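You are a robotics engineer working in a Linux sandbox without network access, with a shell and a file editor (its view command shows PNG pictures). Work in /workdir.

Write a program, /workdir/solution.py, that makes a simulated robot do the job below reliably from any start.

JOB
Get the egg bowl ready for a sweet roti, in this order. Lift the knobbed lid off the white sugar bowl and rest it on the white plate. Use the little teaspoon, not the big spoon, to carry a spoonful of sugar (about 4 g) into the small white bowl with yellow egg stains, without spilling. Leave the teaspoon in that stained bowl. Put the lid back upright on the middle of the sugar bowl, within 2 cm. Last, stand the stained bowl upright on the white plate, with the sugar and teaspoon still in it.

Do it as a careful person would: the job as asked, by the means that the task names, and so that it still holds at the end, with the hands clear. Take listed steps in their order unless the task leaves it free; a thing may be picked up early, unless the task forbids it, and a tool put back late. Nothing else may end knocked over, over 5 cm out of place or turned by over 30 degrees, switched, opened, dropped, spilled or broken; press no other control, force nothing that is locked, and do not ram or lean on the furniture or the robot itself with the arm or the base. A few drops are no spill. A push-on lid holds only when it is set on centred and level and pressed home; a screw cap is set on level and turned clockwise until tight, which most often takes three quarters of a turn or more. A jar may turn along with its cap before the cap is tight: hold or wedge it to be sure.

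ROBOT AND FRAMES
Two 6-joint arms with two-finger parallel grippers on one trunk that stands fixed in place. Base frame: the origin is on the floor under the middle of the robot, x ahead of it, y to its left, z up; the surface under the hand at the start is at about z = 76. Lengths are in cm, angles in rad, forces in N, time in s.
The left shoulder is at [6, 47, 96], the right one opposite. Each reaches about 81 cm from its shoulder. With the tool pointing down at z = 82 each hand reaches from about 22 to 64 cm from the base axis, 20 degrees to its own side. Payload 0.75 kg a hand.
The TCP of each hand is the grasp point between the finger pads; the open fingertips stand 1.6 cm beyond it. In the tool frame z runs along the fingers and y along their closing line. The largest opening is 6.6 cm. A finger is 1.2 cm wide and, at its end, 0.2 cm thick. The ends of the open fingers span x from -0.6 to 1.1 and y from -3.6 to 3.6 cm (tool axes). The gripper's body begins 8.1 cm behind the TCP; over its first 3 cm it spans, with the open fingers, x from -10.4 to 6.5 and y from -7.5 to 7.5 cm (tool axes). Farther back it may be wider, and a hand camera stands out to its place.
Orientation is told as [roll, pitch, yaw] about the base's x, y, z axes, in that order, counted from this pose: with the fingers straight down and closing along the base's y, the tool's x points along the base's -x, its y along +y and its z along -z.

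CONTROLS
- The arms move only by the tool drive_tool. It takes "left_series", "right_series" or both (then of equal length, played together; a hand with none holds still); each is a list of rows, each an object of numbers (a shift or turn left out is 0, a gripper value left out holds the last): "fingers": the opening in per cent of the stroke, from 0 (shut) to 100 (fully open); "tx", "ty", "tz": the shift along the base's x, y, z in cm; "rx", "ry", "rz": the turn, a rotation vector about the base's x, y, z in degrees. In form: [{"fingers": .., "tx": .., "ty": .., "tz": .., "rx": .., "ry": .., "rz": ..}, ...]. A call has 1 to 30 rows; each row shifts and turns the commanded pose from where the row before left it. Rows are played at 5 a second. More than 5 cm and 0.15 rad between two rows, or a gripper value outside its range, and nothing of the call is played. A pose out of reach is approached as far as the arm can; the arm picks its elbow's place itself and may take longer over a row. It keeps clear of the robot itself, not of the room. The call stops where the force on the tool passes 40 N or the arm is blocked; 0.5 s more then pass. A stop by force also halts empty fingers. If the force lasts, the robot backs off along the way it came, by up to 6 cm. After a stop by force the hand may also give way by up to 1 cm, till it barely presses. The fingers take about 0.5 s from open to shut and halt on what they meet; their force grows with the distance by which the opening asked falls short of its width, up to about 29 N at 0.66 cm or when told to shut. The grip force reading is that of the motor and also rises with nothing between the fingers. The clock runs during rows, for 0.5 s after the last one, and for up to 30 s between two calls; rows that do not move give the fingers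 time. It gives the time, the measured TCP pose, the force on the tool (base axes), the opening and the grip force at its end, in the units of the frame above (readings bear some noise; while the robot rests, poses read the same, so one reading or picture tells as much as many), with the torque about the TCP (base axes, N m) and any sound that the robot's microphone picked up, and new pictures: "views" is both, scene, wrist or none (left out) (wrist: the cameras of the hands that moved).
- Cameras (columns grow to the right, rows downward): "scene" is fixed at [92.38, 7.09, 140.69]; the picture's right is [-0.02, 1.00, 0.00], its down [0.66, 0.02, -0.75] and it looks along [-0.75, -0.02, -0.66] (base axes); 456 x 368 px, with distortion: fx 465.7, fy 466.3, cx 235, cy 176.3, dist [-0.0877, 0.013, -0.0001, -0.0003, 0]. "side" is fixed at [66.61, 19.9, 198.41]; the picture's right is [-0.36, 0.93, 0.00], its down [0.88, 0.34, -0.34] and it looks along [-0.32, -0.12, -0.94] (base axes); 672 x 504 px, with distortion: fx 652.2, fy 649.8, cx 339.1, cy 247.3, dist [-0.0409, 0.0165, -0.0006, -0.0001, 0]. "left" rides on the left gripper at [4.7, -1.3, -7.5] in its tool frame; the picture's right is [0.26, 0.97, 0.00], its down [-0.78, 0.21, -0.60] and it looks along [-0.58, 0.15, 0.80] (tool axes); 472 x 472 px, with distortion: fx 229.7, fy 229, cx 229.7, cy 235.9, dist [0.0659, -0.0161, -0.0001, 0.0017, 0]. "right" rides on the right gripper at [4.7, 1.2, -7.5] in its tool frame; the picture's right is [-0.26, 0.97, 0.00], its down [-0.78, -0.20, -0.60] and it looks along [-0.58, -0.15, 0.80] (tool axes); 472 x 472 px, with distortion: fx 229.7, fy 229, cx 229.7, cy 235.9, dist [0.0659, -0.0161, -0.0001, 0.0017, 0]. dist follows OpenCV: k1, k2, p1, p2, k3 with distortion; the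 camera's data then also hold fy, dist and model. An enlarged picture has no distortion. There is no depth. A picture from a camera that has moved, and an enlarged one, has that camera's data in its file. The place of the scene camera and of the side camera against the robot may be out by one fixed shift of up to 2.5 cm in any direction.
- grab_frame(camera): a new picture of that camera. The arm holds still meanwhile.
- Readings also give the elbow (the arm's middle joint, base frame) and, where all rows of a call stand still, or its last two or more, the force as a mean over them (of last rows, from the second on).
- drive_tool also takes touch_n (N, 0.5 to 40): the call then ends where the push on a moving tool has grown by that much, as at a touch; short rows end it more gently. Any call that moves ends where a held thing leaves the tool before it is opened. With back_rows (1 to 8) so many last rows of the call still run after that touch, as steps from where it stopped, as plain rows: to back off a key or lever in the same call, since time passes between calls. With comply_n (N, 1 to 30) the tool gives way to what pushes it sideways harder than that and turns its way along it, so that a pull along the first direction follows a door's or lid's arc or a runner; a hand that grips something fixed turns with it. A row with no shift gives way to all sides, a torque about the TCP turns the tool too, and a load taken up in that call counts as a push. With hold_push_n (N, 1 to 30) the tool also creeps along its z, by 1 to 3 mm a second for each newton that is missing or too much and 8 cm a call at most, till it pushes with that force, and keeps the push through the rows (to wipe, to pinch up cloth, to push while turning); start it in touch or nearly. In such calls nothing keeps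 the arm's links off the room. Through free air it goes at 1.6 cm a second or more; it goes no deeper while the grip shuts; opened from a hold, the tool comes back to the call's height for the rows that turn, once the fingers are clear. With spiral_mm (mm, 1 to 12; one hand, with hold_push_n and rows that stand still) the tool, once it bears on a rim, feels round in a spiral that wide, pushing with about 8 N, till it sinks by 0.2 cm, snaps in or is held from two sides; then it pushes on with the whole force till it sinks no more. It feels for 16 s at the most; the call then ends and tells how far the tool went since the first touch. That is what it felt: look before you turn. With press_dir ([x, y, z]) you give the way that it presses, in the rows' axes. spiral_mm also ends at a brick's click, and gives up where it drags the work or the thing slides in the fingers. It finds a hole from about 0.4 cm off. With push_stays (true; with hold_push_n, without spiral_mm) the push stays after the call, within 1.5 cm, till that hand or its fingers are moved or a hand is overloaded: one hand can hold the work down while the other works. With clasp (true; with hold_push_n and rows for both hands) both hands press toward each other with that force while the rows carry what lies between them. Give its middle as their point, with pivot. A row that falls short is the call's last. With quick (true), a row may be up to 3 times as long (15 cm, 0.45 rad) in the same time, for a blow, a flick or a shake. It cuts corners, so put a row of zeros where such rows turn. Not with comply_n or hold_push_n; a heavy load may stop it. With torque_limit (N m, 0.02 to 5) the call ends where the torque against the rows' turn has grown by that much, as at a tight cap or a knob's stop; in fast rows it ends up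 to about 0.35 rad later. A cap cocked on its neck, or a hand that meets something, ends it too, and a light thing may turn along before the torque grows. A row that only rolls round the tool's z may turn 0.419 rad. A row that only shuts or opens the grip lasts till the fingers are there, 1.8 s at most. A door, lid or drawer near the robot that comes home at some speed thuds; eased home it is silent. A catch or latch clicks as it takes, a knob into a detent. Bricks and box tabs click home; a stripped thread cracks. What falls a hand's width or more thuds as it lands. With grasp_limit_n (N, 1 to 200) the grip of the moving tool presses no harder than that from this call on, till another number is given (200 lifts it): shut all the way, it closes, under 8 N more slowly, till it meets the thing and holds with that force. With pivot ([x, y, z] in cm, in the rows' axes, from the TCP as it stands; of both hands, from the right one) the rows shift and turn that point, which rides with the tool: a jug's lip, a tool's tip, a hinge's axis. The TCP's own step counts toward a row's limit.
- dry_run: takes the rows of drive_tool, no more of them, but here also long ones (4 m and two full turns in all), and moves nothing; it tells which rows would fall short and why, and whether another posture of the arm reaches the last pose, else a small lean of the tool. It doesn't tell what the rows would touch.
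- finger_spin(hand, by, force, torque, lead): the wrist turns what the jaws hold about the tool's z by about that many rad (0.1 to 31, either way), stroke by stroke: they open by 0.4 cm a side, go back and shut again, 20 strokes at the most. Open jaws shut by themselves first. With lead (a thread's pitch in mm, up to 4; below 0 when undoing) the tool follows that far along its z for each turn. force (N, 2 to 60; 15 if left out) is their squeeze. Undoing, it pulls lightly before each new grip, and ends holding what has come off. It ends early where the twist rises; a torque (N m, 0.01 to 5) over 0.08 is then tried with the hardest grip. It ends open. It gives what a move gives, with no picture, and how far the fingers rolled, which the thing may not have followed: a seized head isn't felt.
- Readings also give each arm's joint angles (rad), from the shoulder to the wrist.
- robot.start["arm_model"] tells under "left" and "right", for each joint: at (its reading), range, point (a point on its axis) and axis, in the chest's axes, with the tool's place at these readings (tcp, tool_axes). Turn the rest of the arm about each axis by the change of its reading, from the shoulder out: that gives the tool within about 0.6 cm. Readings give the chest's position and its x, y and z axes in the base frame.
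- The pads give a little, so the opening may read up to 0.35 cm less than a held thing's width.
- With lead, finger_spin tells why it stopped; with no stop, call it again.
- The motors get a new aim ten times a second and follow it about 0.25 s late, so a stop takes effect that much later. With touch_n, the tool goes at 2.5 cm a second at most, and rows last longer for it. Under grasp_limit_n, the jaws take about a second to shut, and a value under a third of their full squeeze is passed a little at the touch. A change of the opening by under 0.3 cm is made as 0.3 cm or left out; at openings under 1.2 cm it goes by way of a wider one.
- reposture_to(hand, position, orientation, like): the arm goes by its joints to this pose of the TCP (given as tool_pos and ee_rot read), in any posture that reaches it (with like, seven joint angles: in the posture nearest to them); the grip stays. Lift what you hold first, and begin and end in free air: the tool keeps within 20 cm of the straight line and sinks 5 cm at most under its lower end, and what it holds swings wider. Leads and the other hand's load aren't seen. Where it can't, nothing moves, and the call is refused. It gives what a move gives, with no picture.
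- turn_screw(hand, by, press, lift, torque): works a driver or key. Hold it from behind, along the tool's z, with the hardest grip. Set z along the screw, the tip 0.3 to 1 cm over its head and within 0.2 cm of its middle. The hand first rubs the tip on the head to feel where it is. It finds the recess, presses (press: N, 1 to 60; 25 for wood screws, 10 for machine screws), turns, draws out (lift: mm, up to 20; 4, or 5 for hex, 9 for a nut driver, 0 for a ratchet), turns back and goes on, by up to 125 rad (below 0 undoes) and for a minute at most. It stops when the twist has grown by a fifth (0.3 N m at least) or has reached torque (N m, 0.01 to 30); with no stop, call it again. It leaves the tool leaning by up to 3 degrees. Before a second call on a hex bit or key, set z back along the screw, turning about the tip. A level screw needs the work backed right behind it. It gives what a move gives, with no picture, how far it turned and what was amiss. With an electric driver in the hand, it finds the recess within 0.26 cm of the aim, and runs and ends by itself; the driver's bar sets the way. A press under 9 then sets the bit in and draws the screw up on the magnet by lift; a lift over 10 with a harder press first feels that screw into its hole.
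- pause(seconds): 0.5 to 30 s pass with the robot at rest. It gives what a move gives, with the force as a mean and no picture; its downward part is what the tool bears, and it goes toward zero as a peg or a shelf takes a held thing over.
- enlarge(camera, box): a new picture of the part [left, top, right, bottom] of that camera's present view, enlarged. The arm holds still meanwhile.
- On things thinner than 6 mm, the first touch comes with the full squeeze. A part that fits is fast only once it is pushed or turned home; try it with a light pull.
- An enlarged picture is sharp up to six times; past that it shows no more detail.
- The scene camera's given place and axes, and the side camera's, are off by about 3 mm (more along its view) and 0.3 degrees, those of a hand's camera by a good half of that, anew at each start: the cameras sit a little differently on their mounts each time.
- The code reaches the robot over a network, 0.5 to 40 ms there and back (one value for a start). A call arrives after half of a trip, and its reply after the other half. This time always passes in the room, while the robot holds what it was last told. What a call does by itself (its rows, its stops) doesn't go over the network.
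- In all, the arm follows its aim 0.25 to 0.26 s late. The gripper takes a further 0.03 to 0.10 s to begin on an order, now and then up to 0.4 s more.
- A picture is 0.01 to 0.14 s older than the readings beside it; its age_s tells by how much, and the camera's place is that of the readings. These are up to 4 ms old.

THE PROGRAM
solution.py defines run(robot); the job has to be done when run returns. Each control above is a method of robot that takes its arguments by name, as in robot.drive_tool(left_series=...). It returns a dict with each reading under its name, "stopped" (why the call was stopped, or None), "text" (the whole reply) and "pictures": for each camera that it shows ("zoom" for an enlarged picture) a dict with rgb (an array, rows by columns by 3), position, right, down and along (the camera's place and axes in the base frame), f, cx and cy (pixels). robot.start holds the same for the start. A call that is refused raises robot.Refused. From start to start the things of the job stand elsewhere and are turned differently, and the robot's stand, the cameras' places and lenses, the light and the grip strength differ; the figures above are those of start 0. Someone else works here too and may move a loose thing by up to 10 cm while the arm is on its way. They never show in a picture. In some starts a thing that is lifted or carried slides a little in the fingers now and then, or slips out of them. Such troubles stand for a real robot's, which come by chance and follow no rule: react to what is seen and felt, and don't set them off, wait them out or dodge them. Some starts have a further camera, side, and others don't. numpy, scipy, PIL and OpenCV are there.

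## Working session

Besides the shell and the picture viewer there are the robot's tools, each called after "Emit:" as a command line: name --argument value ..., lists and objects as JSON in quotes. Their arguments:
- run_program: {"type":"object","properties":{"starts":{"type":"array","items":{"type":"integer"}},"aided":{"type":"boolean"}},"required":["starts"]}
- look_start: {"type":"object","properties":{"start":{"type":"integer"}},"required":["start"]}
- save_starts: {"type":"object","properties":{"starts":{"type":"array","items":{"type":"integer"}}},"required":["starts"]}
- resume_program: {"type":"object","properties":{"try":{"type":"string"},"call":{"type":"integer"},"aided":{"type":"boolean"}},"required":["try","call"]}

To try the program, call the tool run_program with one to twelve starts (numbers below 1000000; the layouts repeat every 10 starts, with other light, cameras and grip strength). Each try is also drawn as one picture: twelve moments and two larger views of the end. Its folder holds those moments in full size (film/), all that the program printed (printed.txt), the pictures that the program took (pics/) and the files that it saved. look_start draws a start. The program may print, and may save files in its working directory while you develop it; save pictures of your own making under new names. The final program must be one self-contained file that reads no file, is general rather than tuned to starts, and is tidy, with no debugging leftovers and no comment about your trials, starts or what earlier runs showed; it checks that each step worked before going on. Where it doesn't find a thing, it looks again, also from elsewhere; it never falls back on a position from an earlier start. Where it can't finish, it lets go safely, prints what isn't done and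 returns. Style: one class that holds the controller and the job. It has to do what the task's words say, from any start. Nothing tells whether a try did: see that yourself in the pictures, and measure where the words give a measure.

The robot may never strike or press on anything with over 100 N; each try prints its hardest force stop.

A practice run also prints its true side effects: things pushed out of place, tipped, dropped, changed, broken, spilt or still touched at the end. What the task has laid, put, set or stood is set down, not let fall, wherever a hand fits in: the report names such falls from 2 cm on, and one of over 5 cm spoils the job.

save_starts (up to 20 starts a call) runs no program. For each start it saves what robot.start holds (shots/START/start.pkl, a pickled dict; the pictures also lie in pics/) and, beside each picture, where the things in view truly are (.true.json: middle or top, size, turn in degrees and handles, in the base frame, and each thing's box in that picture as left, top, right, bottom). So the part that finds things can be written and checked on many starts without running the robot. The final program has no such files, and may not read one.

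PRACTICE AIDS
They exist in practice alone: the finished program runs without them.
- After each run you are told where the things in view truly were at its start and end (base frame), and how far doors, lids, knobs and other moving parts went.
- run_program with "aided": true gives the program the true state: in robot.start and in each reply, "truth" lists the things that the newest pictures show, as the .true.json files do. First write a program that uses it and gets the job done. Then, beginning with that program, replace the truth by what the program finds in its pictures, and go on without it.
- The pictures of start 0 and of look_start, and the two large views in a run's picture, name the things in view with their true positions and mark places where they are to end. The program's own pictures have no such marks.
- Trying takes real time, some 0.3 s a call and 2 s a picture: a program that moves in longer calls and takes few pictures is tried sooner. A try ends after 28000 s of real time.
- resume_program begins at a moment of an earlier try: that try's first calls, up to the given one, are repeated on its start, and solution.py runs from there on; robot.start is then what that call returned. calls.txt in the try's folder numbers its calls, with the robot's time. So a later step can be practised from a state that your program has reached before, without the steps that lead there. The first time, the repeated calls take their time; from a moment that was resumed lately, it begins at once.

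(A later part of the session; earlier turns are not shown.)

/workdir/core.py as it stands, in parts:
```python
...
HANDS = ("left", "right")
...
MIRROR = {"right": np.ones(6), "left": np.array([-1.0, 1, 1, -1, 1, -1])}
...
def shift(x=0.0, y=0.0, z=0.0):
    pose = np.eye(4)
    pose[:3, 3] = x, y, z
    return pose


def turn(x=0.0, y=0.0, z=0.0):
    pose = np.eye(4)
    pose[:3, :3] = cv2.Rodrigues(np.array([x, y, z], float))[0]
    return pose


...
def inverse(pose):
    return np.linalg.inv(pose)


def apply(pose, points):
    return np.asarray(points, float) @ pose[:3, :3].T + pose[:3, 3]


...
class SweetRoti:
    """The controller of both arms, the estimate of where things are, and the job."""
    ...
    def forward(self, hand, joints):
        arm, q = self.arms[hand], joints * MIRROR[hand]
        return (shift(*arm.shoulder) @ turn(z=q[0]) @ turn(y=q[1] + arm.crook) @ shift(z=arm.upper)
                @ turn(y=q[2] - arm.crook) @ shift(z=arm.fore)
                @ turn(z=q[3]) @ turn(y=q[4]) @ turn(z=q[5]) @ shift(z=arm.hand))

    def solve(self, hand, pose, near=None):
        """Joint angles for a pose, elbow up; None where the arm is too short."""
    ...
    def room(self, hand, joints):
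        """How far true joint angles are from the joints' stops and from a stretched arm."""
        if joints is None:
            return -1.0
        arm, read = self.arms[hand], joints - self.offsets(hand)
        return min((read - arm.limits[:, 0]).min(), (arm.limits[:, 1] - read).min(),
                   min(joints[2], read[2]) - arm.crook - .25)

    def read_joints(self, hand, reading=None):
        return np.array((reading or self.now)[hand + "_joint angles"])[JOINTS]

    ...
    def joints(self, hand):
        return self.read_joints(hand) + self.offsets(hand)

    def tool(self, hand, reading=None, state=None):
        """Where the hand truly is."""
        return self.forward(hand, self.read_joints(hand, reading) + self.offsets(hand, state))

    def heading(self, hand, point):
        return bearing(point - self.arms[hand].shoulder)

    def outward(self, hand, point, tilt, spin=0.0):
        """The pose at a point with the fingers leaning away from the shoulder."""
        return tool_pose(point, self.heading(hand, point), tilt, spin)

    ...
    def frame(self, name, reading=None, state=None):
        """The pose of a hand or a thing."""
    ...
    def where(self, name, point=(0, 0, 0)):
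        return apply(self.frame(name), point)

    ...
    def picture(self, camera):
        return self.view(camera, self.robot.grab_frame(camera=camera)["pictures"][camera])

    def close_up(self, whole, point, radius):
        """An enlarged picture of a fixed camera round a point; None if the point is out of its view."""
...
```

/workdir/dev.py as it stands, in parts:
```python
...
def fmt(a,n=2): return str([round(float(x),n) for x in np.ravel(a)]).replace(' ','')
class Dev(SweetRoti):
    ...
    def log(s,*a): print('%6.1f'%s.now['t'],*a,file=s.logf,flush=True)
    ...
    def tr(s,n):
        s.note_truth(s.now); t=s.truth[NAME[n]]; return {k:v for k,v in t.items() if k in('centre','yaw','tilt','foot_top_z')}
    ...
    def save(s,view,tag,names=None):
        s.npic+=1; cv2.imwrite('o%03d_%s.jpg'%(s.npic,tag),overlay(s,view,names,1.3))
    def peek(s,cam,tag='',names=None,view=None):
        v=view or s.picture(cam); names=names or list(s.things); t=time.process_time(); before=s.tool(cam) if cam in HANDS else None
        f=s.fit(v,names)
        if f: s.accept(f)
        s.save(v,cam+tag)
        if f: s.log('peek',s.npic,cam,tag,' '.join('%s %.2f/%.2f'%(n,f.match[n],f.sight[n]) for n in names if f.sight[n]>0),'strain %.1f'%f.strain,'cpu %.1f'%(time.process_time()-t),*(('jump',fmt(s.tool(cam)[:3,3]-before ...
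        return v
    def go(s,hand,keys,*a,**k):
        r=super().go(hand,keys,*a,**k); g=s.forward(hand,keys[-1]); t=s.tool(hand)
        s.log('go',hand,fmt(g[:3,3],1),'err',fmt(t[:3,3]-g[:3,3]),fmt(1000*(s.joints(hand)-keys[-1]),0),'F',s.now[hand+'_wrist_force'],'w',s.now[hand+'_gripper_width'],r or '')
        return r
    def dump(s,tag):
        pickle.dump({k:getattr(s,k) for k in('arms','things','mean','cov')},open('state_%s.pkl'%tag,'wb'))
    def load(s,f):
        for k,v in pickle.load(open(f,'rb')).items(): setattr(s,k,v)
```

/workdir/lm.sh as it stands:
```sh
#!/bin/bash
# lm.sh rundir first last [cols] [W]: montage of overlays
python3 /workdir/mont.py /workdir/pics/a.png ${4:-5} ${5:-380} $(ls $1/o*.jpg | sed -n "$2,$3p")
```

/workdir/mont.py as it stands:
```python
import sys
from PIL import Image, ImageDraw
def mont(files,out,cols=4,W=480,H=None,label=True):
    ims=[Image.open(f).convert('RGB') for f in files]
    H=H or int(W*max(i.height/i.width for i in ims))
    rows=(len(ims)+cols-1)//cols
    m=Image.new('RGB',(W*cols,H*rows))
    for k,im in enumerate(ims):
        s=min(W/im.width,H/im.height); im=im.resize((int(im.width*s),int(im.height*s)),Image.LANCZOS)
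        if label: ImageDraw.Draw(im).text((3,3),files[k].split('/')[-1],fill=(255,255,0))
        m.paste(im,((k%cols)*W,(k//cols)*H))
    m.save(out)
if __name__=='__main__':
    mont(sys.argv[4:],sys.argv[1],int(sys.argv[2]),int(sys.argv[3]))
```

View /workdir/pics/a.png

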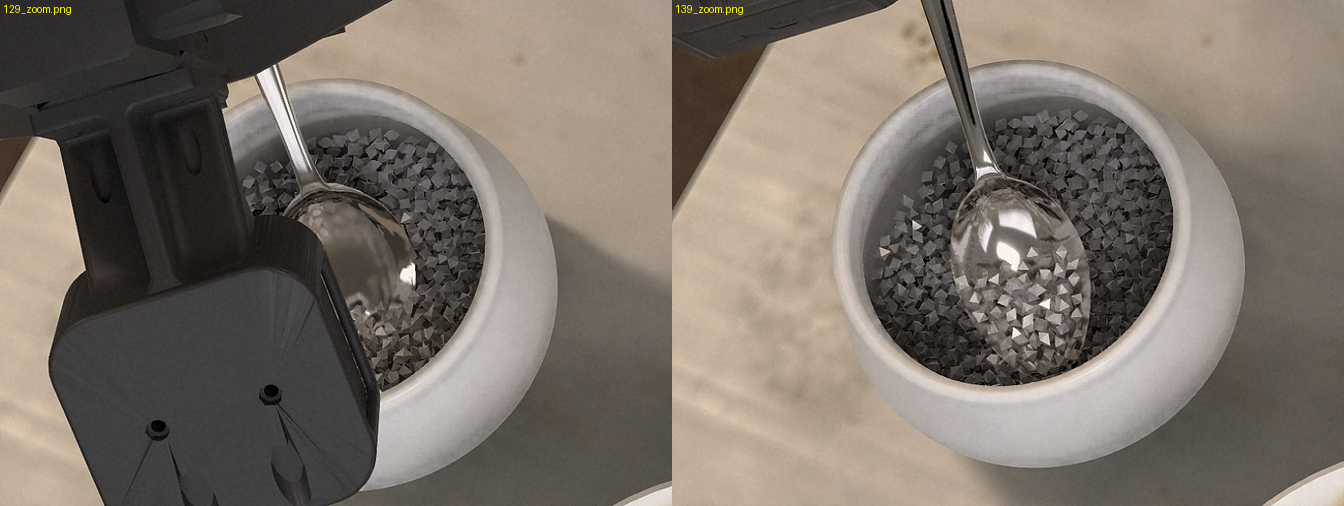

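```bash
cd /workdir && cat > sc.py <<'EOF'
from dev import *
d=np.radians
R='right'
class Sc(Dev):
    def aim(j,hand,local,target,tilt,spin=0):
        point=np.array(target,float)
        for _ in range(5):
            pose=j.outward(hand,point,tilt,spin); point=point+target-apply(pose,local)
        return j.solve(hand,pose)
    def sp(j,r,z,p,side=0,spin=0):
        held=inverse(j.tool(R))@j.frame('spoon'); pot=j.where('pot'); hd=j.heading(R,pot)
        level=np.arctan2(held[2,0],-held[0,0])
        return j.aim(R,apply(held,(7,0,1.1)),pot+apply(turn(z=hd),(r,side,z)),level-d(p),d(spin))
    def path(j,pts,**k):
        pts=np.array(pts,float); keys=[j.sp(*pts[0])]
        for a,b in zip(pts,pts[1:]): keys+=[j.sp(*(a+(b-a)*f)) for f in(.33,.67,1)]
        r=j.go(R,keys,**k); pot=j.where('pot')
        j.log(j.tr('spoon'),fmt(j.where('spoon',(0,0,.7))),'tip',fmt(apply(turn(z=-j.heading(R,pot)),j.where('spoon',(7,0,1.1))-pot)),j.tr('pot')); return r
    def zoom(j,cams=('side',),at=None,r=4.5):
        for c in cams:
            if not hasattr(j,'w'+c): setattr(j,'w'+c,j.picture(c))
            v=j.close_up(getattr(j,'w'+c),j.where('spoon',(4,0,1)) if at is None else at,r); j.npic+=1; cv2.imwrite('o%03d_%s.jpg'%(j.npic,c),v.image[...,::-1])
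    def slit(j):
        v=j.picture(R); j.npic+=1; cv2.imwrite('o%03d_slit.jpg'%j.npic,cv2.resize(v.image[170:310,170:310,::-1],None,fx=4,fy=4,interpolation=cv2.INTER_CUBIC))
EOF
cat > solution.py <<'EOF'
import sys; sys.path.insert(0,'/workdir')
from sc import *
def run(robot):
    j=Sc(robot,'/workdir/runs/006_start6/state_spoon.pkl')
    j.path([(0,14,20)]); j.peek(R); j.slit()
    j.path([(0,8,64)],within=.2)
    j.path([(-.2,4,66)],speed=1.5,within=.2)
    j.path([(-.2,3,66),(0,1.2,64),(1.6,1.1,53),(2.8,1.6,44),(3.4,2.4,37)],speed=1.2,free=False); j.zoom()
    j.path([(3.5,3.2,30),(3.3,4,25)],speed=1.2,free=False); j.zoom()
    j.path([(2.9,4.6,21),(2.4,5.5,15),(2.3,6.5,6),(2.3,7.5,0),(2.3,8.5,0)],speed=1.2); j.zoom(('side','scene')); j.slit()
    json.dump(j.robot.grab_frame(camera='side').get('truth'),open('truth.json','w'))
    j.dump('scoop')
EOF
```

```text
(no output)
```

Emit:
resume_program --try "006_start6" --call 84 --aided true

```text
start 6: the program ran to its end; ended at 162 s after 23 calls; force stops 0; side effects: spilled 6 ml or g; teaspoon is still touched; something was spilt; picture: runs/008_start6/film.png
truly, at the start (base frame, cm): sugar bowl lid middle [43.0, -15.0, 83.6], turned 90.0 degrees; used plate middle [41.3, 22.6, 77.0], turned 150.0 degrees; teaspoon middle [32.3, -0.3, 76.7], turned 86.0 degrees; sugar bowl middle [43.0, -15.0, 79.2], turned 90.0 degrees; small white bowl middle [49.0, -1.9, 79.1], turned 90.0 degrees; eggshell chip middle [52.0, 6.6, 76.2], turned 90.0 degrees; steel spoon middle [55.4, -8.8, 76.7], turned 27.0 degrees
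truly, at the end (base frame, cm): sugar bowl lid middle [41.9, 22.2, 78.4], turned 114.0 degrees; used plate middle [41.3, 22.6, 77.0], turned 150.0 degrees; teaspoon middle [39.1, -18.0, 84.6], turned 40.0 degrees; sugar bowl middle [43.0, -14.9, 79.2], turned 90.0 degrees; small white bowl middle [49.0, -1.9, 79.1], turned 90.0 degrees; steel spoon middle [55.4, -8.8, 76.7], turned 27.0 degrees; big-blistered roti middle [62.3, -33.2, 80.4]; dough ball middle [39.5, 49.1, 78.1]; eggshell chip middle [52.0, 6.6, 76.2], turned 90.0 degrees; dough ball middle [39.2, 57.6, 78.1]; gas knob middle [29.3, -49.3, 66.0], turned to 0.0 degrees (shut 0.0, open 150.0); dough ball middle [47.9, 49.5, 78.1]; dough tray middle [43.5, 58.0, 76.9], turned 92.0 degrees; dough ball middle [47.6, 58.0, 78.1]; dough ball middle [39.0, 66.2, 78.1]; fried dough scrap middle [76.6, -18.1, 79.8], turned 90.0 degrees
truly, parts that move: gas knob turns from 0 (shut) to 150 (open) degrees: 0 at the start, 0 to 0 on the way, 0 at the end
[ WARN:0@8.658] global loadsave.cpp:1063 imwrite_ Unsupported depth image for selected encoder is fallbacked to CV_8U.
```

```bash
cd /workdir && cut -c1-250 runs/008_start6/log.txt; python -c "
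import json
for t in json.load(open('runs/008_start6/truth.json')):
    if t['name'] in('sugar bowl','teaspoon','small white bowl'): print(t)"; ./lm.sh runs/008_start6 2 8 3 440
```

```text
 124.8 go right [35.4,-21.4,94.4] err [-0.22,-0.03,0.23] [5.0,-12.0,7.0,-5.0,-1.0,11.0] F [8.9, 9.1, -4.2] w 0.72 
 124.8 {'centre': [37.5, -19.6, 92.1], 'yaw': 40.0, 'tilt': 22, 'foot_top_z': [88.8, 95.3]} [37.61,-19.33,92.27] tip [-0.17,0.08,14.29] {'centre': [43.0, -14.9, 79.2], 'yaw': 90.0, 'tilt': 0, 'foot_top_z': [76.0, 82.5]}
 124.8 peek 1 right  pot 0.69/0.49 spoon 0.26/0.19 strain 0.5 cpu 0.3 jump [0.05,-0.05,0.01] [-0.1,-0.1,0.0] dq [-0.7,0.5,-0.3,1.1,0.2,-0.8]
 136.3 go right [39.8,-17.5,94.1] err [0.05,0.13,-0.06] [-1.0,6.0,-8.0,5.0,2.0,-9.0] F [-1.7, -0.6, -5.6] w 0.72 
 136.3 {'centre': [40.0, -17.2, 90.1], 'yaw': 40.0, 'tilt': 67, 'foot_top_z': [83.5, 96.8]} [40.32,-16.97,90.06] tip [0.13,0.19,7.94] {'centre': [43.0, -14.9, 79.2], 'yaw': 90.0, 'tilt': 0, 'foot_top_z': [76.0, 82.5]}
 138.7 go right [39.9,-17.4,90.2] err [0.03,0.12,-0.04] [2.0,3.0,-5.0,-2.0,-1.0,9.0] F [-0.4, -0.3, -4.3] w 0.72 
 138.7 {'centre': [40.1, -17.2, 86.3], 'yaw': 37.0, 'tilt': 68, 'foot_top_z': [79.5, 93.1]} [40.36,-17.01,86.19] tip [-0.07,-0.01,3.97] {'centre': [43.0, -14.9, 79.2], 'yaw': 90.0, 'tilt': 0, 'foot_top_z': [76.0, 82.5]}
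 149.0 go right [39.3,-18.0,85.5] err [-0.17,-0.28,-0.35] [-2.0,3.0,9.0,0.0,-1.0,-7.0] F [14.6, 11.4, -2.9] w 0.72 
 149.0 {'centre': [40.7, -16.8, 82.1], 'yaw': 40.0, 'tilt': 36, 'foot_top_z': [77.4, 86.8]} [40.85,-16.78,81.92] tip [3.01,-0.07,1.96] {'centre': [43.0, -14.9, 79.2], 'yaw': 90.0, 'tilt': 0, 'foot_top_z': [76.0, 82.5]}
 153.5 go right [38.2,-18.9,85.3] err [-0.36,-0.17,-0.16] [3.0,-1.0,6.0,0.0,9.0,0.0] F [9.7, 8.8, -5.9] w 0.7 
 153.5 {'centre': [39.9, -17.1, 82.7], 'yaw': 40.0, 'tilt': 21, 'foot_top_z': [79.5, 85.9]} [40.07,-17.18,82.4] tip [2.84,0.14,3.71] {'centre': [43.0, -14.9, 79.2], 'yaw': 90.0, 'tilt': 0, 'foot_top_z': [76.0, 82.5]}
 161.5 go right [36.4,-20.5,85.3] err [-0.04,-0.14,0.16] [-0.0,-8.0,3.0,-79.0,7.0,82.0] F [3.5, 0.4, -9.9] w 0.7 
 161.5 {'centre': [39.1, -18.0, 84.6], 'yaw': 40.0, 'tilt': 6, 'foot_top_z': [83.3, 86.0]} [39.31,-18.13,84.26] tip [2.18,-0.13,8.65] {'centre': [43.0, -14.9, 79.2], 'yaw': 90.0, 'tilt': 0, 'foot_top_z': [76.0, 82.5]}
{'name': 'teaspoon', 'centre': [39.1, -18.0, 84.6], 'size': [14.0, 2.9, 1.4], 'yaw': 40.0, 'tilt': 6, 'foot_top_z': [83.3, 86.0], 'handles': [[37.6, -19.3, 84.4]]}
{'name': 'sugar bowl', 'centre': [43.0, -14.9, 79.2], 'size': [8.9, 8.9, 6.5], 'yaw': 90.0, 'tilt': 0, 'foot_top_z': [76.0, 82.5]}
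{'name': 'small white bowl', 'centre': [49.0, -1.9, 79.1], 'size': [12.1, 11.8, 6.1], 'yaw': 90.0, 'tilt': 0, 'foot_top_z': [76.0, 82.1]}
```

View /workdir/pics/a.png

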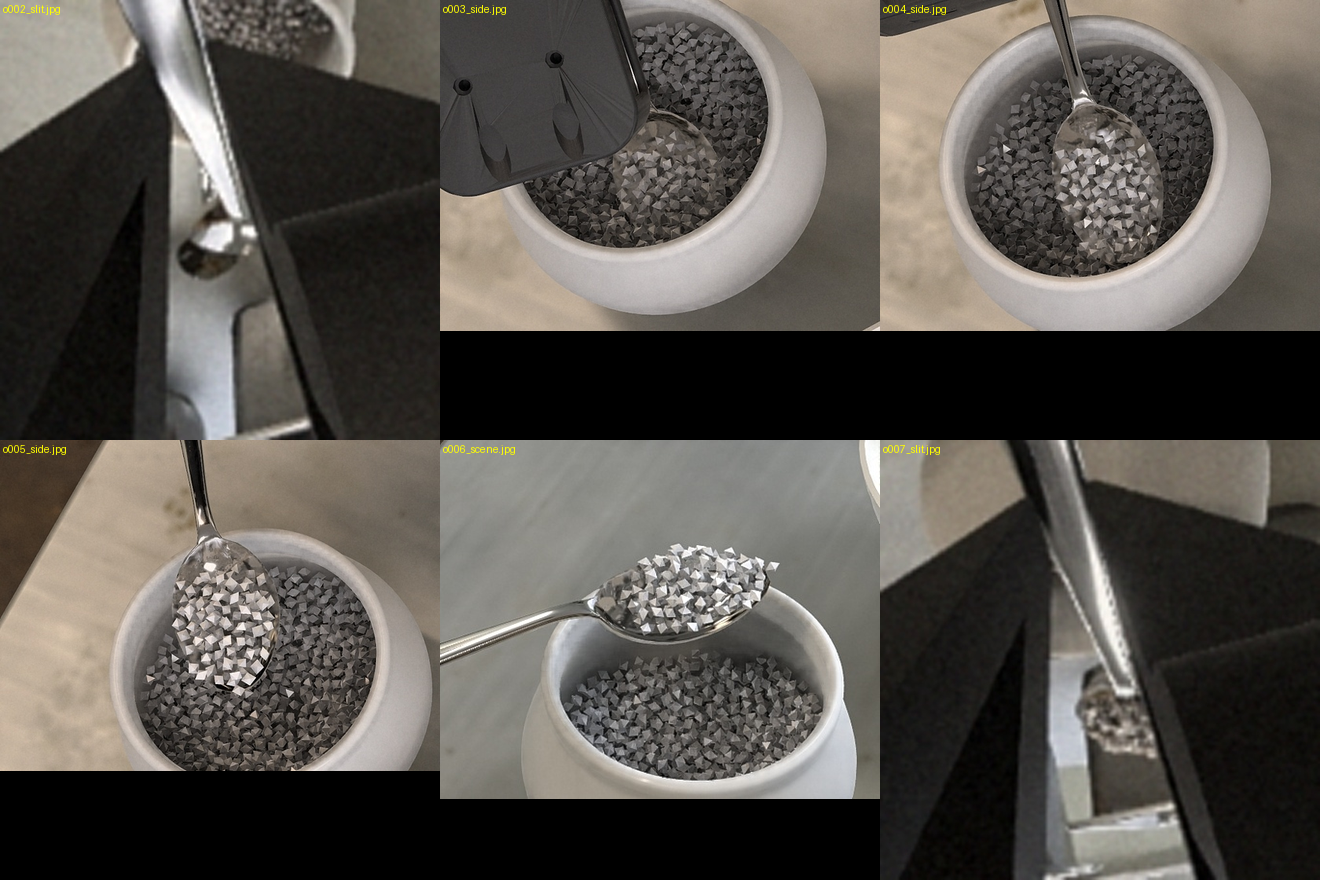

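```bash
cd /workdir && tail -1 runs/008_start6/calls.txt; sed -i 's/v.image\[...,::-1\])$/v.image[...,::-1].astype(np.uint8))/; s/cv2.resize(v.image\[170:310,170:310,::-1\],/cv2.resize(v.image[170:310,170:310,::-1].astype(np.uint8),/' sc.py; cat > solution.py <<'EOF'
import sys; sys.path.insert(0,'/workdir')
from sc import *
def run(robot):
    j=Sc(robot,'/workdir/runs/008_start6/state_scoop.pkl')
    j.put('spoon',j.frame('spoon')@shift(-3.6,0,.5)@turn(y=d(-6))@shift(3.6,0,-.5),[.1,.1,.1,.02,.02,.02],R)
    held=inverse(j.tool(R))@j.frame('spoon'); level=np.arctan2(held[2,0],-held[0,0]); c=apply(held,(4.6,0,.5))
    a,b=j.where('spoon',(4.6,0,.5)),j.where('bowl',(0,0,8.3))
    j.go(R,[j.aim(R,c,a+(b-a)*f,level) for f in np.linspace(0,1,8)],speed=1.5); j.zoom(); j.log(j.tr('spoon'))
    hd=j.heading(R,b)
    def S(psi,r,z,p,roll): return j.frame('bowl')@turn(z=hd+d(psi))@shift(r,0,z)@turn(y=d(p))@turn(x=d(roll))@shift(-4.6,0,-.5)@inverse(held)
    def path(*pts,**k):
        keys=[j.joints(R)]
        for p in pts: keys.append(j.solve(R,S(*p),keys[-1])); j.log(p,fmt(keys[-1]))
        j.go(R,keys[1:],**k); j.log(j.tr('spoon'),fmt(j.where('spoon',(0,0,.7))))
    path((0,0,7,8,0),(5,0,5.8,15,-5),(10,0,4.8,22,-10),speed=1.5); j.zoom()
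    path((20,0,4.2,30,-25),(30,0,3.8,35,-40),speed=1.5); j.zoom()
    path((35,0,3.8,38,-55),speed=1.5); j.zoom()
    path((40,0,3.8,40,-70),speed=1.5); j.zoom()
    path((40,-1,9,40,-60),(30,-9,12,30,-40),speed=2); j.zoom(('side','scene'),j.where('bowl',(0,0,1)),4)
    j.dump('pour')
EOF
```

```text
107 161.8 s grab_frame
```

Emit:
resume_program --try "008_start6" --call 107 --aided true

```text
start 6: the program ran to its end; ended at 192 s after 16 calls; force stops 0; side effects: teaspoon is still touched; picture: runs/009_start6/film.png
truly, at the start (base frame, cm): sugar bowl lid middle [43.0, -15.0, 83.6], turned 90.0 degrees; used plate middle [41.3, 22.6, 77.0], turned 150.0 degrees; teaspoon middle [32.3, -0.3, 76.7], turned 86.0 degrees; sugar bowl middle [43.0, -15.0, 79.2], turned 90.0 degrees; small white bowl middle [49.0, -1.9, 79.1], turned 90.0 degrees; eggshell chip middle [52.0, 6.6, 76.2], turned 90.0 degrees; steel spoon middle [55.4, -8.8, 76.7], turned 27.0 degrees
truly, at the end (base frame, cm): sugar bowl lid middle [41.9, 22.2, 78.4], turned 114.0 degrees; used plate middle [41.3, 22.6, 77.0], turned 150.0 degrees; teaspoon middle [45.8, -14.6, 90.8], turned 75.0 degrees; sugar bowl middle [43.0, -14.9, 79.2], turned 90.0 degrees; small white bowl middle [49.0, -1.9, 79.1], turned 90.0 degrees; steel spoon middle [55.4, -8.8, 76.7], turned 27.0 degrees; big-blistered roti middle [62.3, -33.2, 80.4]; eggshell chip middle [52.0, 6.6, 76.2], turned 90.0 degrees; dough ball middle [39.5, 49.1, 78.1]; dough ball middle [39.2, 57.6, 78.1]; fried dough scrap middle [76.6, -18.1, 79.8], turned 90.0 degrees; square steel pan middle [66.0, 7.4, 81.0], turned 56.0 degrees; dough ball middle [47.9, 49.5, 78.1]; dough tray middle [43.5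, 58.0, 76.9], turned 92.0 degrees; dough ball middle [47.6, 58.0, 78.1]; large square roti middle [79.0, -29.6, 80.3]
truly, parts that move: gas knob turns from 0 (shut) to 150 (open) degrees: 0 at the start, 0 to 0 on the way, 0 at the end
```

```bash
cd /workdir && cut -c1-150 runs/009_start6/log.txt | grep -v '(' ; ./lm.sh runs/009_start6 1 8 4 330
```

```text
 169.7 go right [43.2,-7.8,85.7] err [-0.22,-0.24,-0.41] [-1.0,5.0,0.0,3.0,16.0,-23.0] F [-10.4, -11.1, 0.6] w 0.7 
 169.7 {'centre': [45.4, -5.3, 84.1], 'yaw': 47.0, 'tilt': 4, 'foot_top_z': [83.0, 85.2]}
 175.6 go right [44.9,-7.8,85.2] err [-0.01,0.06,-0.18] [0.0,-2.0,10.0,1.0,-17.0,-1.0] F [-12.2, -13.9, 0.4] w 0.7 
 175.6 {'centre': [46.6, -5.3, 82.7], 'yaw': 57.0, 'tilt': 24, 'foot_top_z': [79.1, 86.2]} [46.67,-5.29,82.55]
 179.8 go right [46.8,-7.7,85.4] err [-0.11,-0.16,-0.73] [0.0,13.0,1.0,-1.0,1.0,4.0] F [12.6, 17.7, -5.3] w 0.7 
 179.8 {'centre': [48.0, -5.7, 82.0], 'yaw': 76.0, 'tilt': 51, 'foot_top_z': [76.7, 87.4]} [47.91,-5.65,81.8]
 183.0 go right [47.1,-7.7,85.6] err [-0.02,-0.03,-0.58] [1.0,13.0,-6.0,2.0,4.0,-6.0] F [10.7, 15.5, -6.2] w 0.7 
 183.0 {'centre': [48.4, -5.5, 82.3], 'yaw': 80.0, 'tilt': 63, 'foot_top_z': [76.6, 88.0]} [48.28,-5.46,82.11]
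 186.9 go right [47.4,-7.8,85.5] err [-0.03,-0.11,-0.01] [-1.0,-3.0,6.0,-6.0,-2.0,4.0] F [7.6, 14.2, -8.1] w 0.7 
 186.9 {'centre': [48.6, -5.4, 83.1], 'yaw': 85.0, 'tilt': 74, 'foot_top_z': [77.3, 88.9]} [48.58,-5.47,82.8]
 192.3 go right [44.5,-16.9,93.1] err [-0.1,0.01,0.28] [1.0,-7.0,1.0,2.0,3.0,-1.0] F [10.2, 13.0, -3.6] w 0.7 
 192.3 {'centre': [45.8, -14.5, 90.8], 'yaw': 75.0, 'tilt': 48, 'foot_top_z': [85.9, 95.7]} [45.76,-14.4,90.71]
```

View /workdir/pics/a.png

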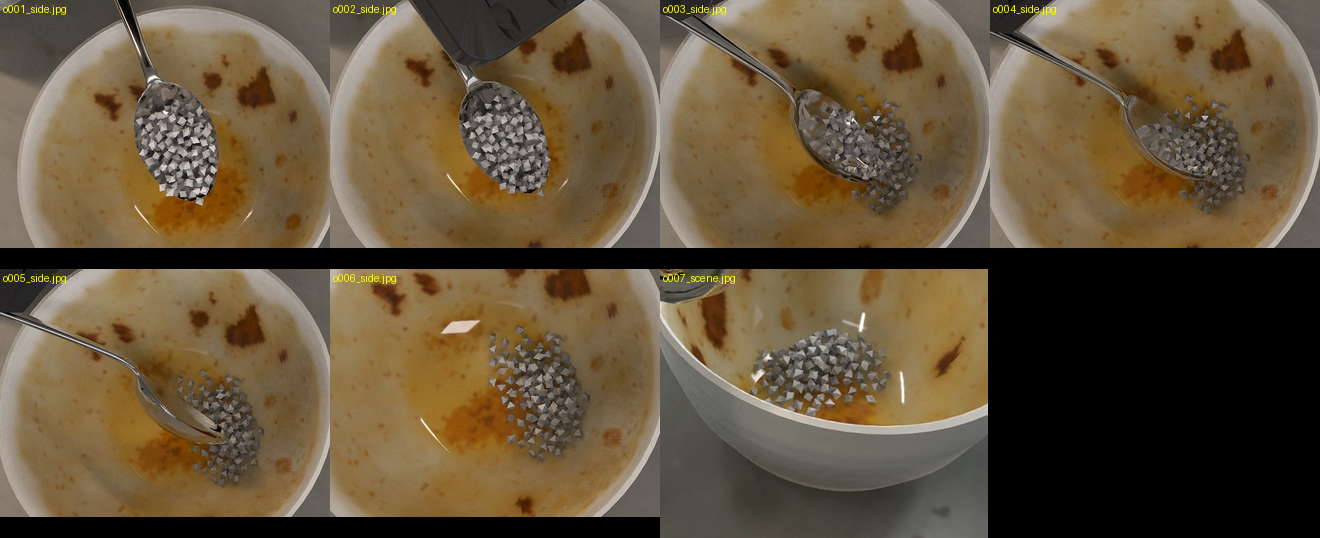

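```bash
cd /workdir
cat > solution.py <<'EOF'
import sys; sys.path.insert(0,'/workdir')
from dev import *
d=np.radians
class C(Dev):
    def play(s,hand,commands,fingers=None):
        b=s.read_joints(hand); r=super().play(hand,commands,fingers)
        s.data.append((hand,b,np.array(commands),s.read_joints(hand),r)); return r
    def learn_sag(s,*a): pass
def run(robot):
    j=C(robot); j.data=[]; rng=np.random.default_rng(int(abs(robot.start['left_tool_pos'][0])*100))
    sg={'left':1,'right':-1}
    for h in HANDS: j.go(h,[j.solve(h,j.outward(h,np.array([24,38*sg[h],102.]),0))],speed=4)
    for h in HANDS:
        n=0
        while n<14:
            r=rng.uniform(36,72); a=-sg[h]*d(rng.uniform(35,65)); tilt=d(rng.uniform(-28,58)); z=rng.uniform(90,96)
            def key(r,a,z,tilt): return j.solve(h,j.outward(h,j.arms[h].shoulder*[1,1,0]+[r*np.cos(a),r*np.sin(a),z],tilt))
            k=key(r,a,z,tilt)
            if j.room(h,k)<.15 or 6+r*np.cos(a)>52: continue
            n+=1; j.go(h,[k],speed=3)
            for i in range(5):
                e=rng.normal(size=4)*[1,.02,1,.05]*rng.choice([.3,1,1.5])
                k=key(r+e[0],a+e[1],z+e[2],tilt+e[3])
                if j.room(h,k)>.02: j.go(h,[k],speed=1.2)
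        j.go(h,[j.solve(h,j.outward(h,np.array([24,38*sg[h],102.]),0))],speed=4)
    pickle.dump((j.data,j.arms),open('lag.pkl','wb'))
EOF
```

```text
(no output)
```

Emit:
run_program --starts '[1,4,13]'

```text
start 1: the program ran to its end; ended at 455 s after 184 calls; force stops 0; side effects: none; picture: runs/010_start1/film.png
truly, at the start (base frame, cm): sugar bowl lid middle [48.0, -10.0, 83.6], turned 90.0 degrees; used plate middle [45.2, 27.2, 77.0], turned 10.0 degrees; teaspoon middle [38.1, -0.5, 76.7], turned 75.0 degrees; sugar bowl middle [48.0, -10.0, 79.2], turned 90.0 degrees; small white bowl middle [54.0, 3.1, 79.1], turned 90.0 degrees; steel spoon middle [60.4, -3.8, 76.7], turned 27.0 degrees; eggshell chip middle [57.0, 11.6, 76.2], turned 90.0 degrees; big-blistered roti middle [67.3, -28.2, 80.4]
truly, at the end (base frame, cm): sugar bowl lid middle [48.0, -10.0, 83.6], turned 90.0 degrees; used plate middle [45.2, 27.2, 77.0], turned 10.0 degrees; teaspoon middle [38.1, -0.5, 76.7], turned 75.0 degrees; sugar bowl middle [48.0, -10.0, 79.2], turned 90.0 degrees; small white bowl middle [54.0, 3.1, 79.1], turned 90.0 degrees; dough ball middle [44.5, 54.1, 78.1]; gas knob middle [34.3, -44.3, 66.0], turned to 0.0 degrees (shut 0.0, open 150.0); dough ball middle [44.2, 62.6, 78.1]; dough ball middle [52.9, 54.5, 78.1]; dough tray middle [48.5, 63.0, 76.9], turned 92.0 degrees
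truly, parts that move: gas knob turns from 0 (shut) to 150 (open) degrees: 0 at the start, 0 to 0 on the way, 0 at the end

start 4: the program ran to its end; ended at 408 s after 174 calls; force stops 0; side effects: none; picture: runs/010_start4/film.png
truly, at the start (base frame, cm): sugar bowl lid middle [43.0, -20.0, 83.6], turned 90.0 degrees; used plate middle [35.1, 12.2, 77.0], turned -92.0 degrees; teaspoon middle [34.7, -15.9, 76.7], turned -94.0 degrees; sugar bowl middle [43.0, -20.0, 79.2], turned 90.0 degrees; small white bowl middle [49.0, -6.9, 79.1], turned 90.0 degrees; big-blistered roti middle [62.3, -38.2, 80.4]; dark-freckled roti middle [61.7, -54.7, 80.3]; steel spoon middle [55.4, -13.8, 76.7], turned 27.0 degrees; eggshell chip middle [52.0, 1.6, 76.2], turned 90.0 degrees; large square roti middle [79.0, -34.6, 80.3]; fried dough scrap middle [76.6, -23.1, 79.8], turned 90.0 degrees; gas knob middle [29.3, -54.3, 66.0], turned to 0.0 degrees (shut 0.0, open 150.0); iron griddle middle [75.8, -55.3, 78.8], turned 90.0 degrees
truly, at the end (base frame, cm): sugar bowl lid middle [43.0, -20.0, 83.6], turned 90.0 degrees; used plate middle [35.1, 12.2, 77.0], turned -92.0 degrees; teaspoon middle [34.7, -15.9, 76.7], turned -94.0 degrees; sugar bowl middle [43.0, -20.0, 79.2], turned 90.0 degrees; small white bowl middle [44.7, 0.9, 79.1], turned 90.0 degrees; dough ball middle [39.5, 44.1, 78.1]; dough ball middle [39.2, 52.6, 78.1]; dough ball middle [47.9, 44.5, 78.1]; dough tray middle [43.5, 53.0, 76.9], turned 92.0 degrees; dough ball middle [39.0, 61.2, 78.1]; dough ball middle [47.6, 53.0, 78.1]; gas knob middle [29.3, -54.3, 66.0], turned to 0.0 degrees (shut 0.0, open 150.0); dough ball middle [47.4, 61.6, 78.1]; big-blistered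 roti middle [62.3, -38.2, 80.4]
truly, parts that move: gas knob turns from 0 (shut) to 150 (open) degrees: 0 at the start, 0 to 0 on the way, 0 at the end

start 13: the program ran to its end; ended at 408 s after 175 calls; force stops 0; side effects: none; picture: runs/010_start13/film.png
truly, at the start (base frame, cm): sugar bowl lid middle [43.0, -15.0, 83.6], turned 90.0 degrees; used plate middle [41.7, 22.0, 77.0], turned 166.0 degrees; teaspoon middle [32.7, -1.9, 76.7], turned -124.0 degrees; sugar bowl middle [43.0, -15.0, 79.2], turned 90.0 degrees; small white bowl middle [49.0, -1.9, 79.1], turned 90.0 degrees; eggshell chip middle [52.0, 6.6, 76.2], turned 90.0 degrees; steel spoon middle [55.4, -8.8, 76.7], turned 27.0 degrees; big-blistered roti middle [62.3, -33.2, 80.4]
truly, at the end (base frame, cm): sugar bowl lid middle [43.0, -15.0, 83.6], turned 90.0 degrees; used plate middle [41.7, 22.0, 77.0], turned 166.0 degrees; teaspoon middle [32.7, -1.9, 76.7], turned -124.0 degrees; sugar bowl middle [43.0, -15.0, 79.2], turned 90.0 degrees; small white bowl middle [49.0, -1.9, 79.1], turned 90.0 degrees; dough ball middle [39.5, 49.1, 78.1]; dough ball middle [39.2, 57.6, 78.1]; dough ball middle [47.9, 49.5, 78.1]; gas knob middle [29.3, -49.3, 66.0], turned to 0.0 degrees (shut 0.0, open 150.0); dough tray middle [43.5, 58.0, 76.9], turned 92.0 degrees; dough ball middle [47.6, 58.0, 78.1]; dough ball middle [39.0, 66.2, 78.1]; big-blistered roti middle [62.3, -33.2, 80.4]
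truly, parts that move: gas knob turns from 0 (shut) to 150 (open) degrees: 0 at the start, 0 to 0 on the way, 0 at the end
```

```bash
cd /workdir && cat > lagfit.py <<'EOF'
from core import *
import pickle,sys
from scipy.optimize import least_squares
np.set_printoptions(precision=1,suppress=True,linewidth=200)
J=SweetRoti.__new__(SweetRoti)
def arms_of(h,q):
    a=J.arms[h]; l=q[1]+a.crook; f=l+q[2]-a.crook
    z=J.forward(h,q)[:3,2]; o=np.array([np.cos(q[0]*MIRROR[h][0]),np.sin(q[0]*MIRROR[h][0]),0])
    return np.sin(l),np.sin(f),z@o
for st in(1,4,13):
    data,J.arms=pickle.load(open(f'runs/010_start{st}/lag.pkl','rb'))
    for h in HANDS:
        D=[d for d in data if d[0]==h][1:]
        for k in range(6):
            X=[];Y=[]
            for _,b,c,e,r in D:
                if len(c)<3: continue
                dc=np.diff(c[:,k]); way=np.sign(c[-1,k]-c[len(c)//2,k])
                if (e[k]-b[k])*way<.003: continue
                u,f,t=arms_of(h,e)
                g={1:.45*u+.4*f+.15*t,2:.7*f+.3*t,4:t}.get(k,0)
                X.append([1,g,way,way*abs(g)]); Y.append(1000*(e[k]-c[-1,k]))
            X=np.array(X);Y=np.array(Y)
            if k not in(1,2,4): X=X[:,[0,2]]
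            p=np.linalg.lstsq(X,Y,rcond=None)[0]; r=Y-X@p
            X0=X[:,[0,2]] if k in(1,2,4) else X; p0=np.linalg.lstsq(X0,Y,rcond=None)[0]
            if k in(1,2,4) or st==1: print(st,h[0],k,len(Y),p,'rms %.1f max %.1f'%(r.std(),abs(r).max()),'| const',p0,'%.1f'%(Y-X0@p0).std(), 'g',np.round([X[:,1].min(),X[:,1].max()],2).tolist())
EOF
python lagfit.py
```

```text
1 l 0 84 [ 0.9 -2.6] rms 1.8 max 5.0 | const [ 0.9 -2.6] 1.8 g [-1.0, 1.0]
1 l 1 84 [ -3.3  39.8  -4.6 -23.8] rms 2.4 max 7.2 | const [ 21.2 -18.4] 6.2 g [0.25, 0.9]
1 l 2 87 [ 16.1 -11.   -8.4  -0.1] rms 4.0 max 9.9 | const [ 7.9 -8.4] 4.0 g [0.57, 0.91]
1 l 3 52 [-2.5  3.8] rms 11.1 max 48.2 | const [-2.5  3.8] 11.1 g [-1.0, 1.0]
1 l 4 88 [ 1.1  4.6 -7.9  2.7] rms 3.5 max 10.3 | const [ 2.9 -6.9] 3.9 g [-0.41, 0.76]
1 l 5 61 [1.1 3.6] rms 9.8 max 41.8 | const [1.1 3.6] 9.8 g [-1.0, 1.0]
1 r 0 79 [-0.5 -3.2] rms 1.6 max 4.0 | const [-0.5 -3.2] 1.6 g [-1.0, 1.0]
1 r 1 84 [ -0.4  36.7  -3.8 -22.7] rms 2.5 max 7.3 | const [ 22.4 -17.3] 5.8 g [0.25, 0.87]
1 r 2 88 [10.2 -6.5 -5.8 -5.2] rms 4.2 max 11.9 | const [ 5.5 -9.5] 4.3 g [0.54, 0.87]
1 r 3 37 [ 4.5 -2.6] rms 14.7 max 65.4 | const [ 4.5 -2.6] 14.7 g [-1.0, 1.0]
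1 r 4 88 [ 3.2  6.2 -4.5 -1.3] rms 4.3 max 11.3 | const [ 4.8 -5.3] 4.7 g [-0.32, 0.76]
1 r 5 41 [-5.  -1.9] rms 14.1 max 68.7 | const [-5.  -1.9] 14.1 g [-1.0, 1.0]
4 l 1 80 [  0.9  31.6  -2.5 -26.3] rms 3.0 max 7.3 | const [ 18.6 -17.1] 6.2 g [0.25, 0.79]
4 l 2 84 [ -5.8  17.4 -12.2   4.5] rms 3.4 max 9.1 | const [ 7.3 -8.8] 3.6 g [0.6, 0.88]
4 l 4 83 [ 1.3  4.4 -6.2 -0.1] rms 3.9 max 9.6 | const [ 3.2 -6.5] 4.1 g [-0.24, 0.82]
4 r 1 75 [ -1.8  35.4  -3.8 -24.1] rms 2.1 max 5.8 | const [ 19.  -17.6] 4.7 g [0.25, 0.72]
4 r 2 82 [ 3.4 10.7 -4.5 -6. ] rms 3.7 max 11.1 | const [10.8 -8.7] 3.9 g [0.54, 0.83]
4 r 4 83 [-3.2  3.3 -2.6 -4.7] rms 3.7 max 9.9 | const [-2.6 -4.5] 4.1 g [-0.47, 0.84]
13 l 1 74 [ -5.2  44.5  -7.5 -19.8] rms 3.8 max 24.1 | const [ 20.6 -18.7] 7.4 g [0.25, 0.86]
13 l 2 80 [  6.1   2.3 -14.1   8.9] rms 4.0 max 14.8 | const [ 7.9 -7.4] 4.0 g [0.6, 0.85]
13 l 4 81 [ 0.5  1.8 -5.7  0.6] rms 4.4 max 14.4 | const [ 1.4 -5.4] 4.4 g [-0.24, 0.84]
13 r 1 77 [ -2.3  39.6  -6.9 -20.4] rms 2.4 max 6.2 | const [ 21.1 -18.3] 6.6 g [0.25, 0.82]
13 r 2 83 [10.3 -7.  -6.1 -2.1] rms 3.4 max 12.1 | const [ 5.3 -7.6] 3.5 g [0.56, 0.87]
13 r 4 83 [ 2.1  4.3 -5.7  2.2] rms 4.3 max 13.5 | const [ 3.5 -5.2] 4.7 g [-0.3, 0.83]
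```

```bash
cd /workdir && cat > lag2.py <<'EOF'
exec(open('lagfit.py').read().split('for st in')[0])
from PIL import Image,ImageDraw
im=Image.new('RGB',(1320,660),'white'); dr=ImageDraw.Draw(im)
for row,k in enumerate((1,2,4)):
  for col,(st,h) in enumerate(((1,'left'),(1,'right'),(4,'right'),(13,'right'))):
    data,J.arms=pickle.load(open(f'runs/010_start{st}/lag.pkl','rb'))
    D=[d for d in data if d[0]==h][1:]; P=[]
    for _,b,c,e,r in D:
        if len(c)<3: continue
        way=np.sign(c[-1,k]-c[len(c)//2,k])
        if (e[k]-b[k])*way<.003: continue
        u,f,t=arms_of(h,e); g=.45*u+.4*f+.15*t
        m={1:-2+38*g-way*(4.5+23*g),2:7.5-8.5*way,4:2-5.5*way}[k]
        P.append((e[k] if col<2 else np.log(abs(e[k]-b[k])),1000*(e[k]-c[-1,k])-m,way))
    P=np.array(P); x=(P[:,0]-P[:,0].min())/np.ptp(P[:,0])*310+col*330+10; y=row*220+110-P[:,1]*8
    dr.line([col*330+10,row*220+110,col*330+320,row*220+110],'gray'); dr.text((col*330+10,row*220),f'{st}{h} j{k} {P[:,0].min():.2f}..{P[:,0].max():.2f}',fill='black')
    for a,b,w in zip(x,y,P[:,2]): dr.ellipse([a-2,b-2,a+2,b+2],fill='red' if w>0 else 'blue')
im.save('pics/a.png')
EOF
python lag2.py
```

```text
(no output)
```

View /workdir/pics/a.png

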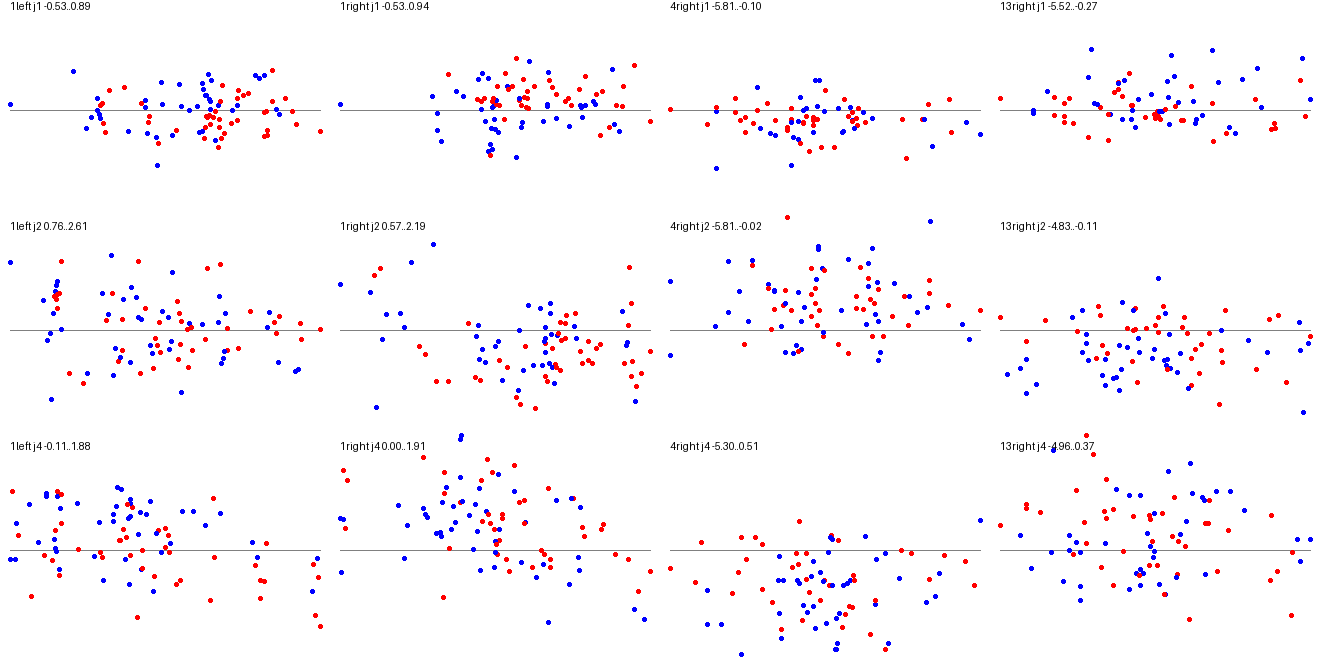

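```bash
cd /workdir && cat > lag3.py <<'EOF'
exec(open('lagfit.py').read().split('for st in')[0])
np.set_printoptions(precision=2)
for st in(1,4,13):
  for h in HANDS:
    data,J.arms=pickle.load(open(f'runs/010_start{st}/lag.pkl','rb'))
    D=[d for d in data if d[0]==h][1:]; P=[];Q=[]
    for _,b,c,e,r in D:
        if len(c)<3: continue
        way=np.sign(c[-1]-c[len(c)//2]); u,f,t=arms_of(h,e); g=.45*u+.4*f+.15*t
        m=np.array([0,-2+38*g,7.5,0,2,0])-way*[3,4.5+23*g,8.5,2.5,5.5,2.5]
        r=1000*(e-c[-1])-m; r[(e-b)*way<.003]=np.nan; P.append(r); Q.append(e)
    P=np.array(P);Q=np.array(Q); ok=~np.isnan(P[:,[1,2,4]]).any(1)
    C=np.corrcoef(P[ok][:,[1,2,4]].T); s=''
    for k in(0,1,2,4):
        o=~np.isnan(P[:,k]); y=P[o,k]-P[o,k].mean(); w=np.arange(3,700,.25); a=np.abs(np.exp(1j*w[:,None]*Q[o,k])@y)*2/len(y)
        s+=' | j%d w %.1f amp %.1f (sd %.1f) ac %.2f'%(k,w[a.argmax()],a.max(),y.std(),np.corrcoef(y[1:],y[:-1])[0,1])
    print(st,h[0],C[[0,0,1],[1,2,2]],s)
EOF
python lag3.py
```

```text
1 l [-0.63  0.36 -0.58]  | j0 w 32.0 amp 0.9 (sd 1.9) ac 0.34 | j1 w 601.0 amp 1.2 (sd 2.5) ac 0.20 | j2 w 28.2 amp 2.1 (sd 4.0) ac 0.35 | j4 w 253.2 amp 2.4 (sd 4.1) ac 0.01
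1 r [-0.6   0.33 -0.74]  | j0 w 12.8 amp 0.7 (sd 1.7) ac 0.14 | j1 w 51.2 amp 1.6 (sd 2.7) ac 0.15 | j2 w 382.8 amp 2.3 (sd 4.4) ac 0.19 | j4 w 192.0 amp 3.0 (sd 4.7) ac 0.20
4 l [-0.74  0.07 -0.46]  | j0 w 176.8 amp 1.1 (sd 2.2) ac 0.23 | j1 w 685.0 amp 1.6 (sd 3.1) ac 0.45 | j2 w 649.5 amp 1.9 (sd 3.6) ac 0.19 | j4 w 674.2 amp 2.2 (sd 4.2) ac -0.02
4 r [-0.73  0.42 -0.7 ]  | j0 w 290.5 amp 1.0 (sd 2.0) ac 0.17 | j1 w 424.2 amp 1.2 (sd 2.1) ac 0.03 | j2 w 94.5 amp 2.1 (sd 3.9) ac 0.29 | j4 w 447.8 amp 2.4 (sd 4.2) ac 0.18
13 l [-0.61  0.35 -0.76]  | j0 w 259.2 amp 1.5 (sd 2.3) ac 0.05 | j1 w 350.0 amp 2.5 (sd 4.1) ac 0.17 | j2 w 13.5 amp 3.2 (sd 4.1) ac 0.02 | j4 w 395.0 amp 2.4 (sd 4.4) ac 0.03
13 r [-0.46  0.1  -0.63]  | j0 w 486.8 amp 1.0 (sd 2.0) ac 0.07 | j1 w 648.2 amp 1.7 (sd 2.5) ac 0.18 | j2 w 9.5 amp 2.0 (sd 3.6) ac 0.19 | j4 w 7.5 amp 2.5 (sd 4.7) ac 0.17
```

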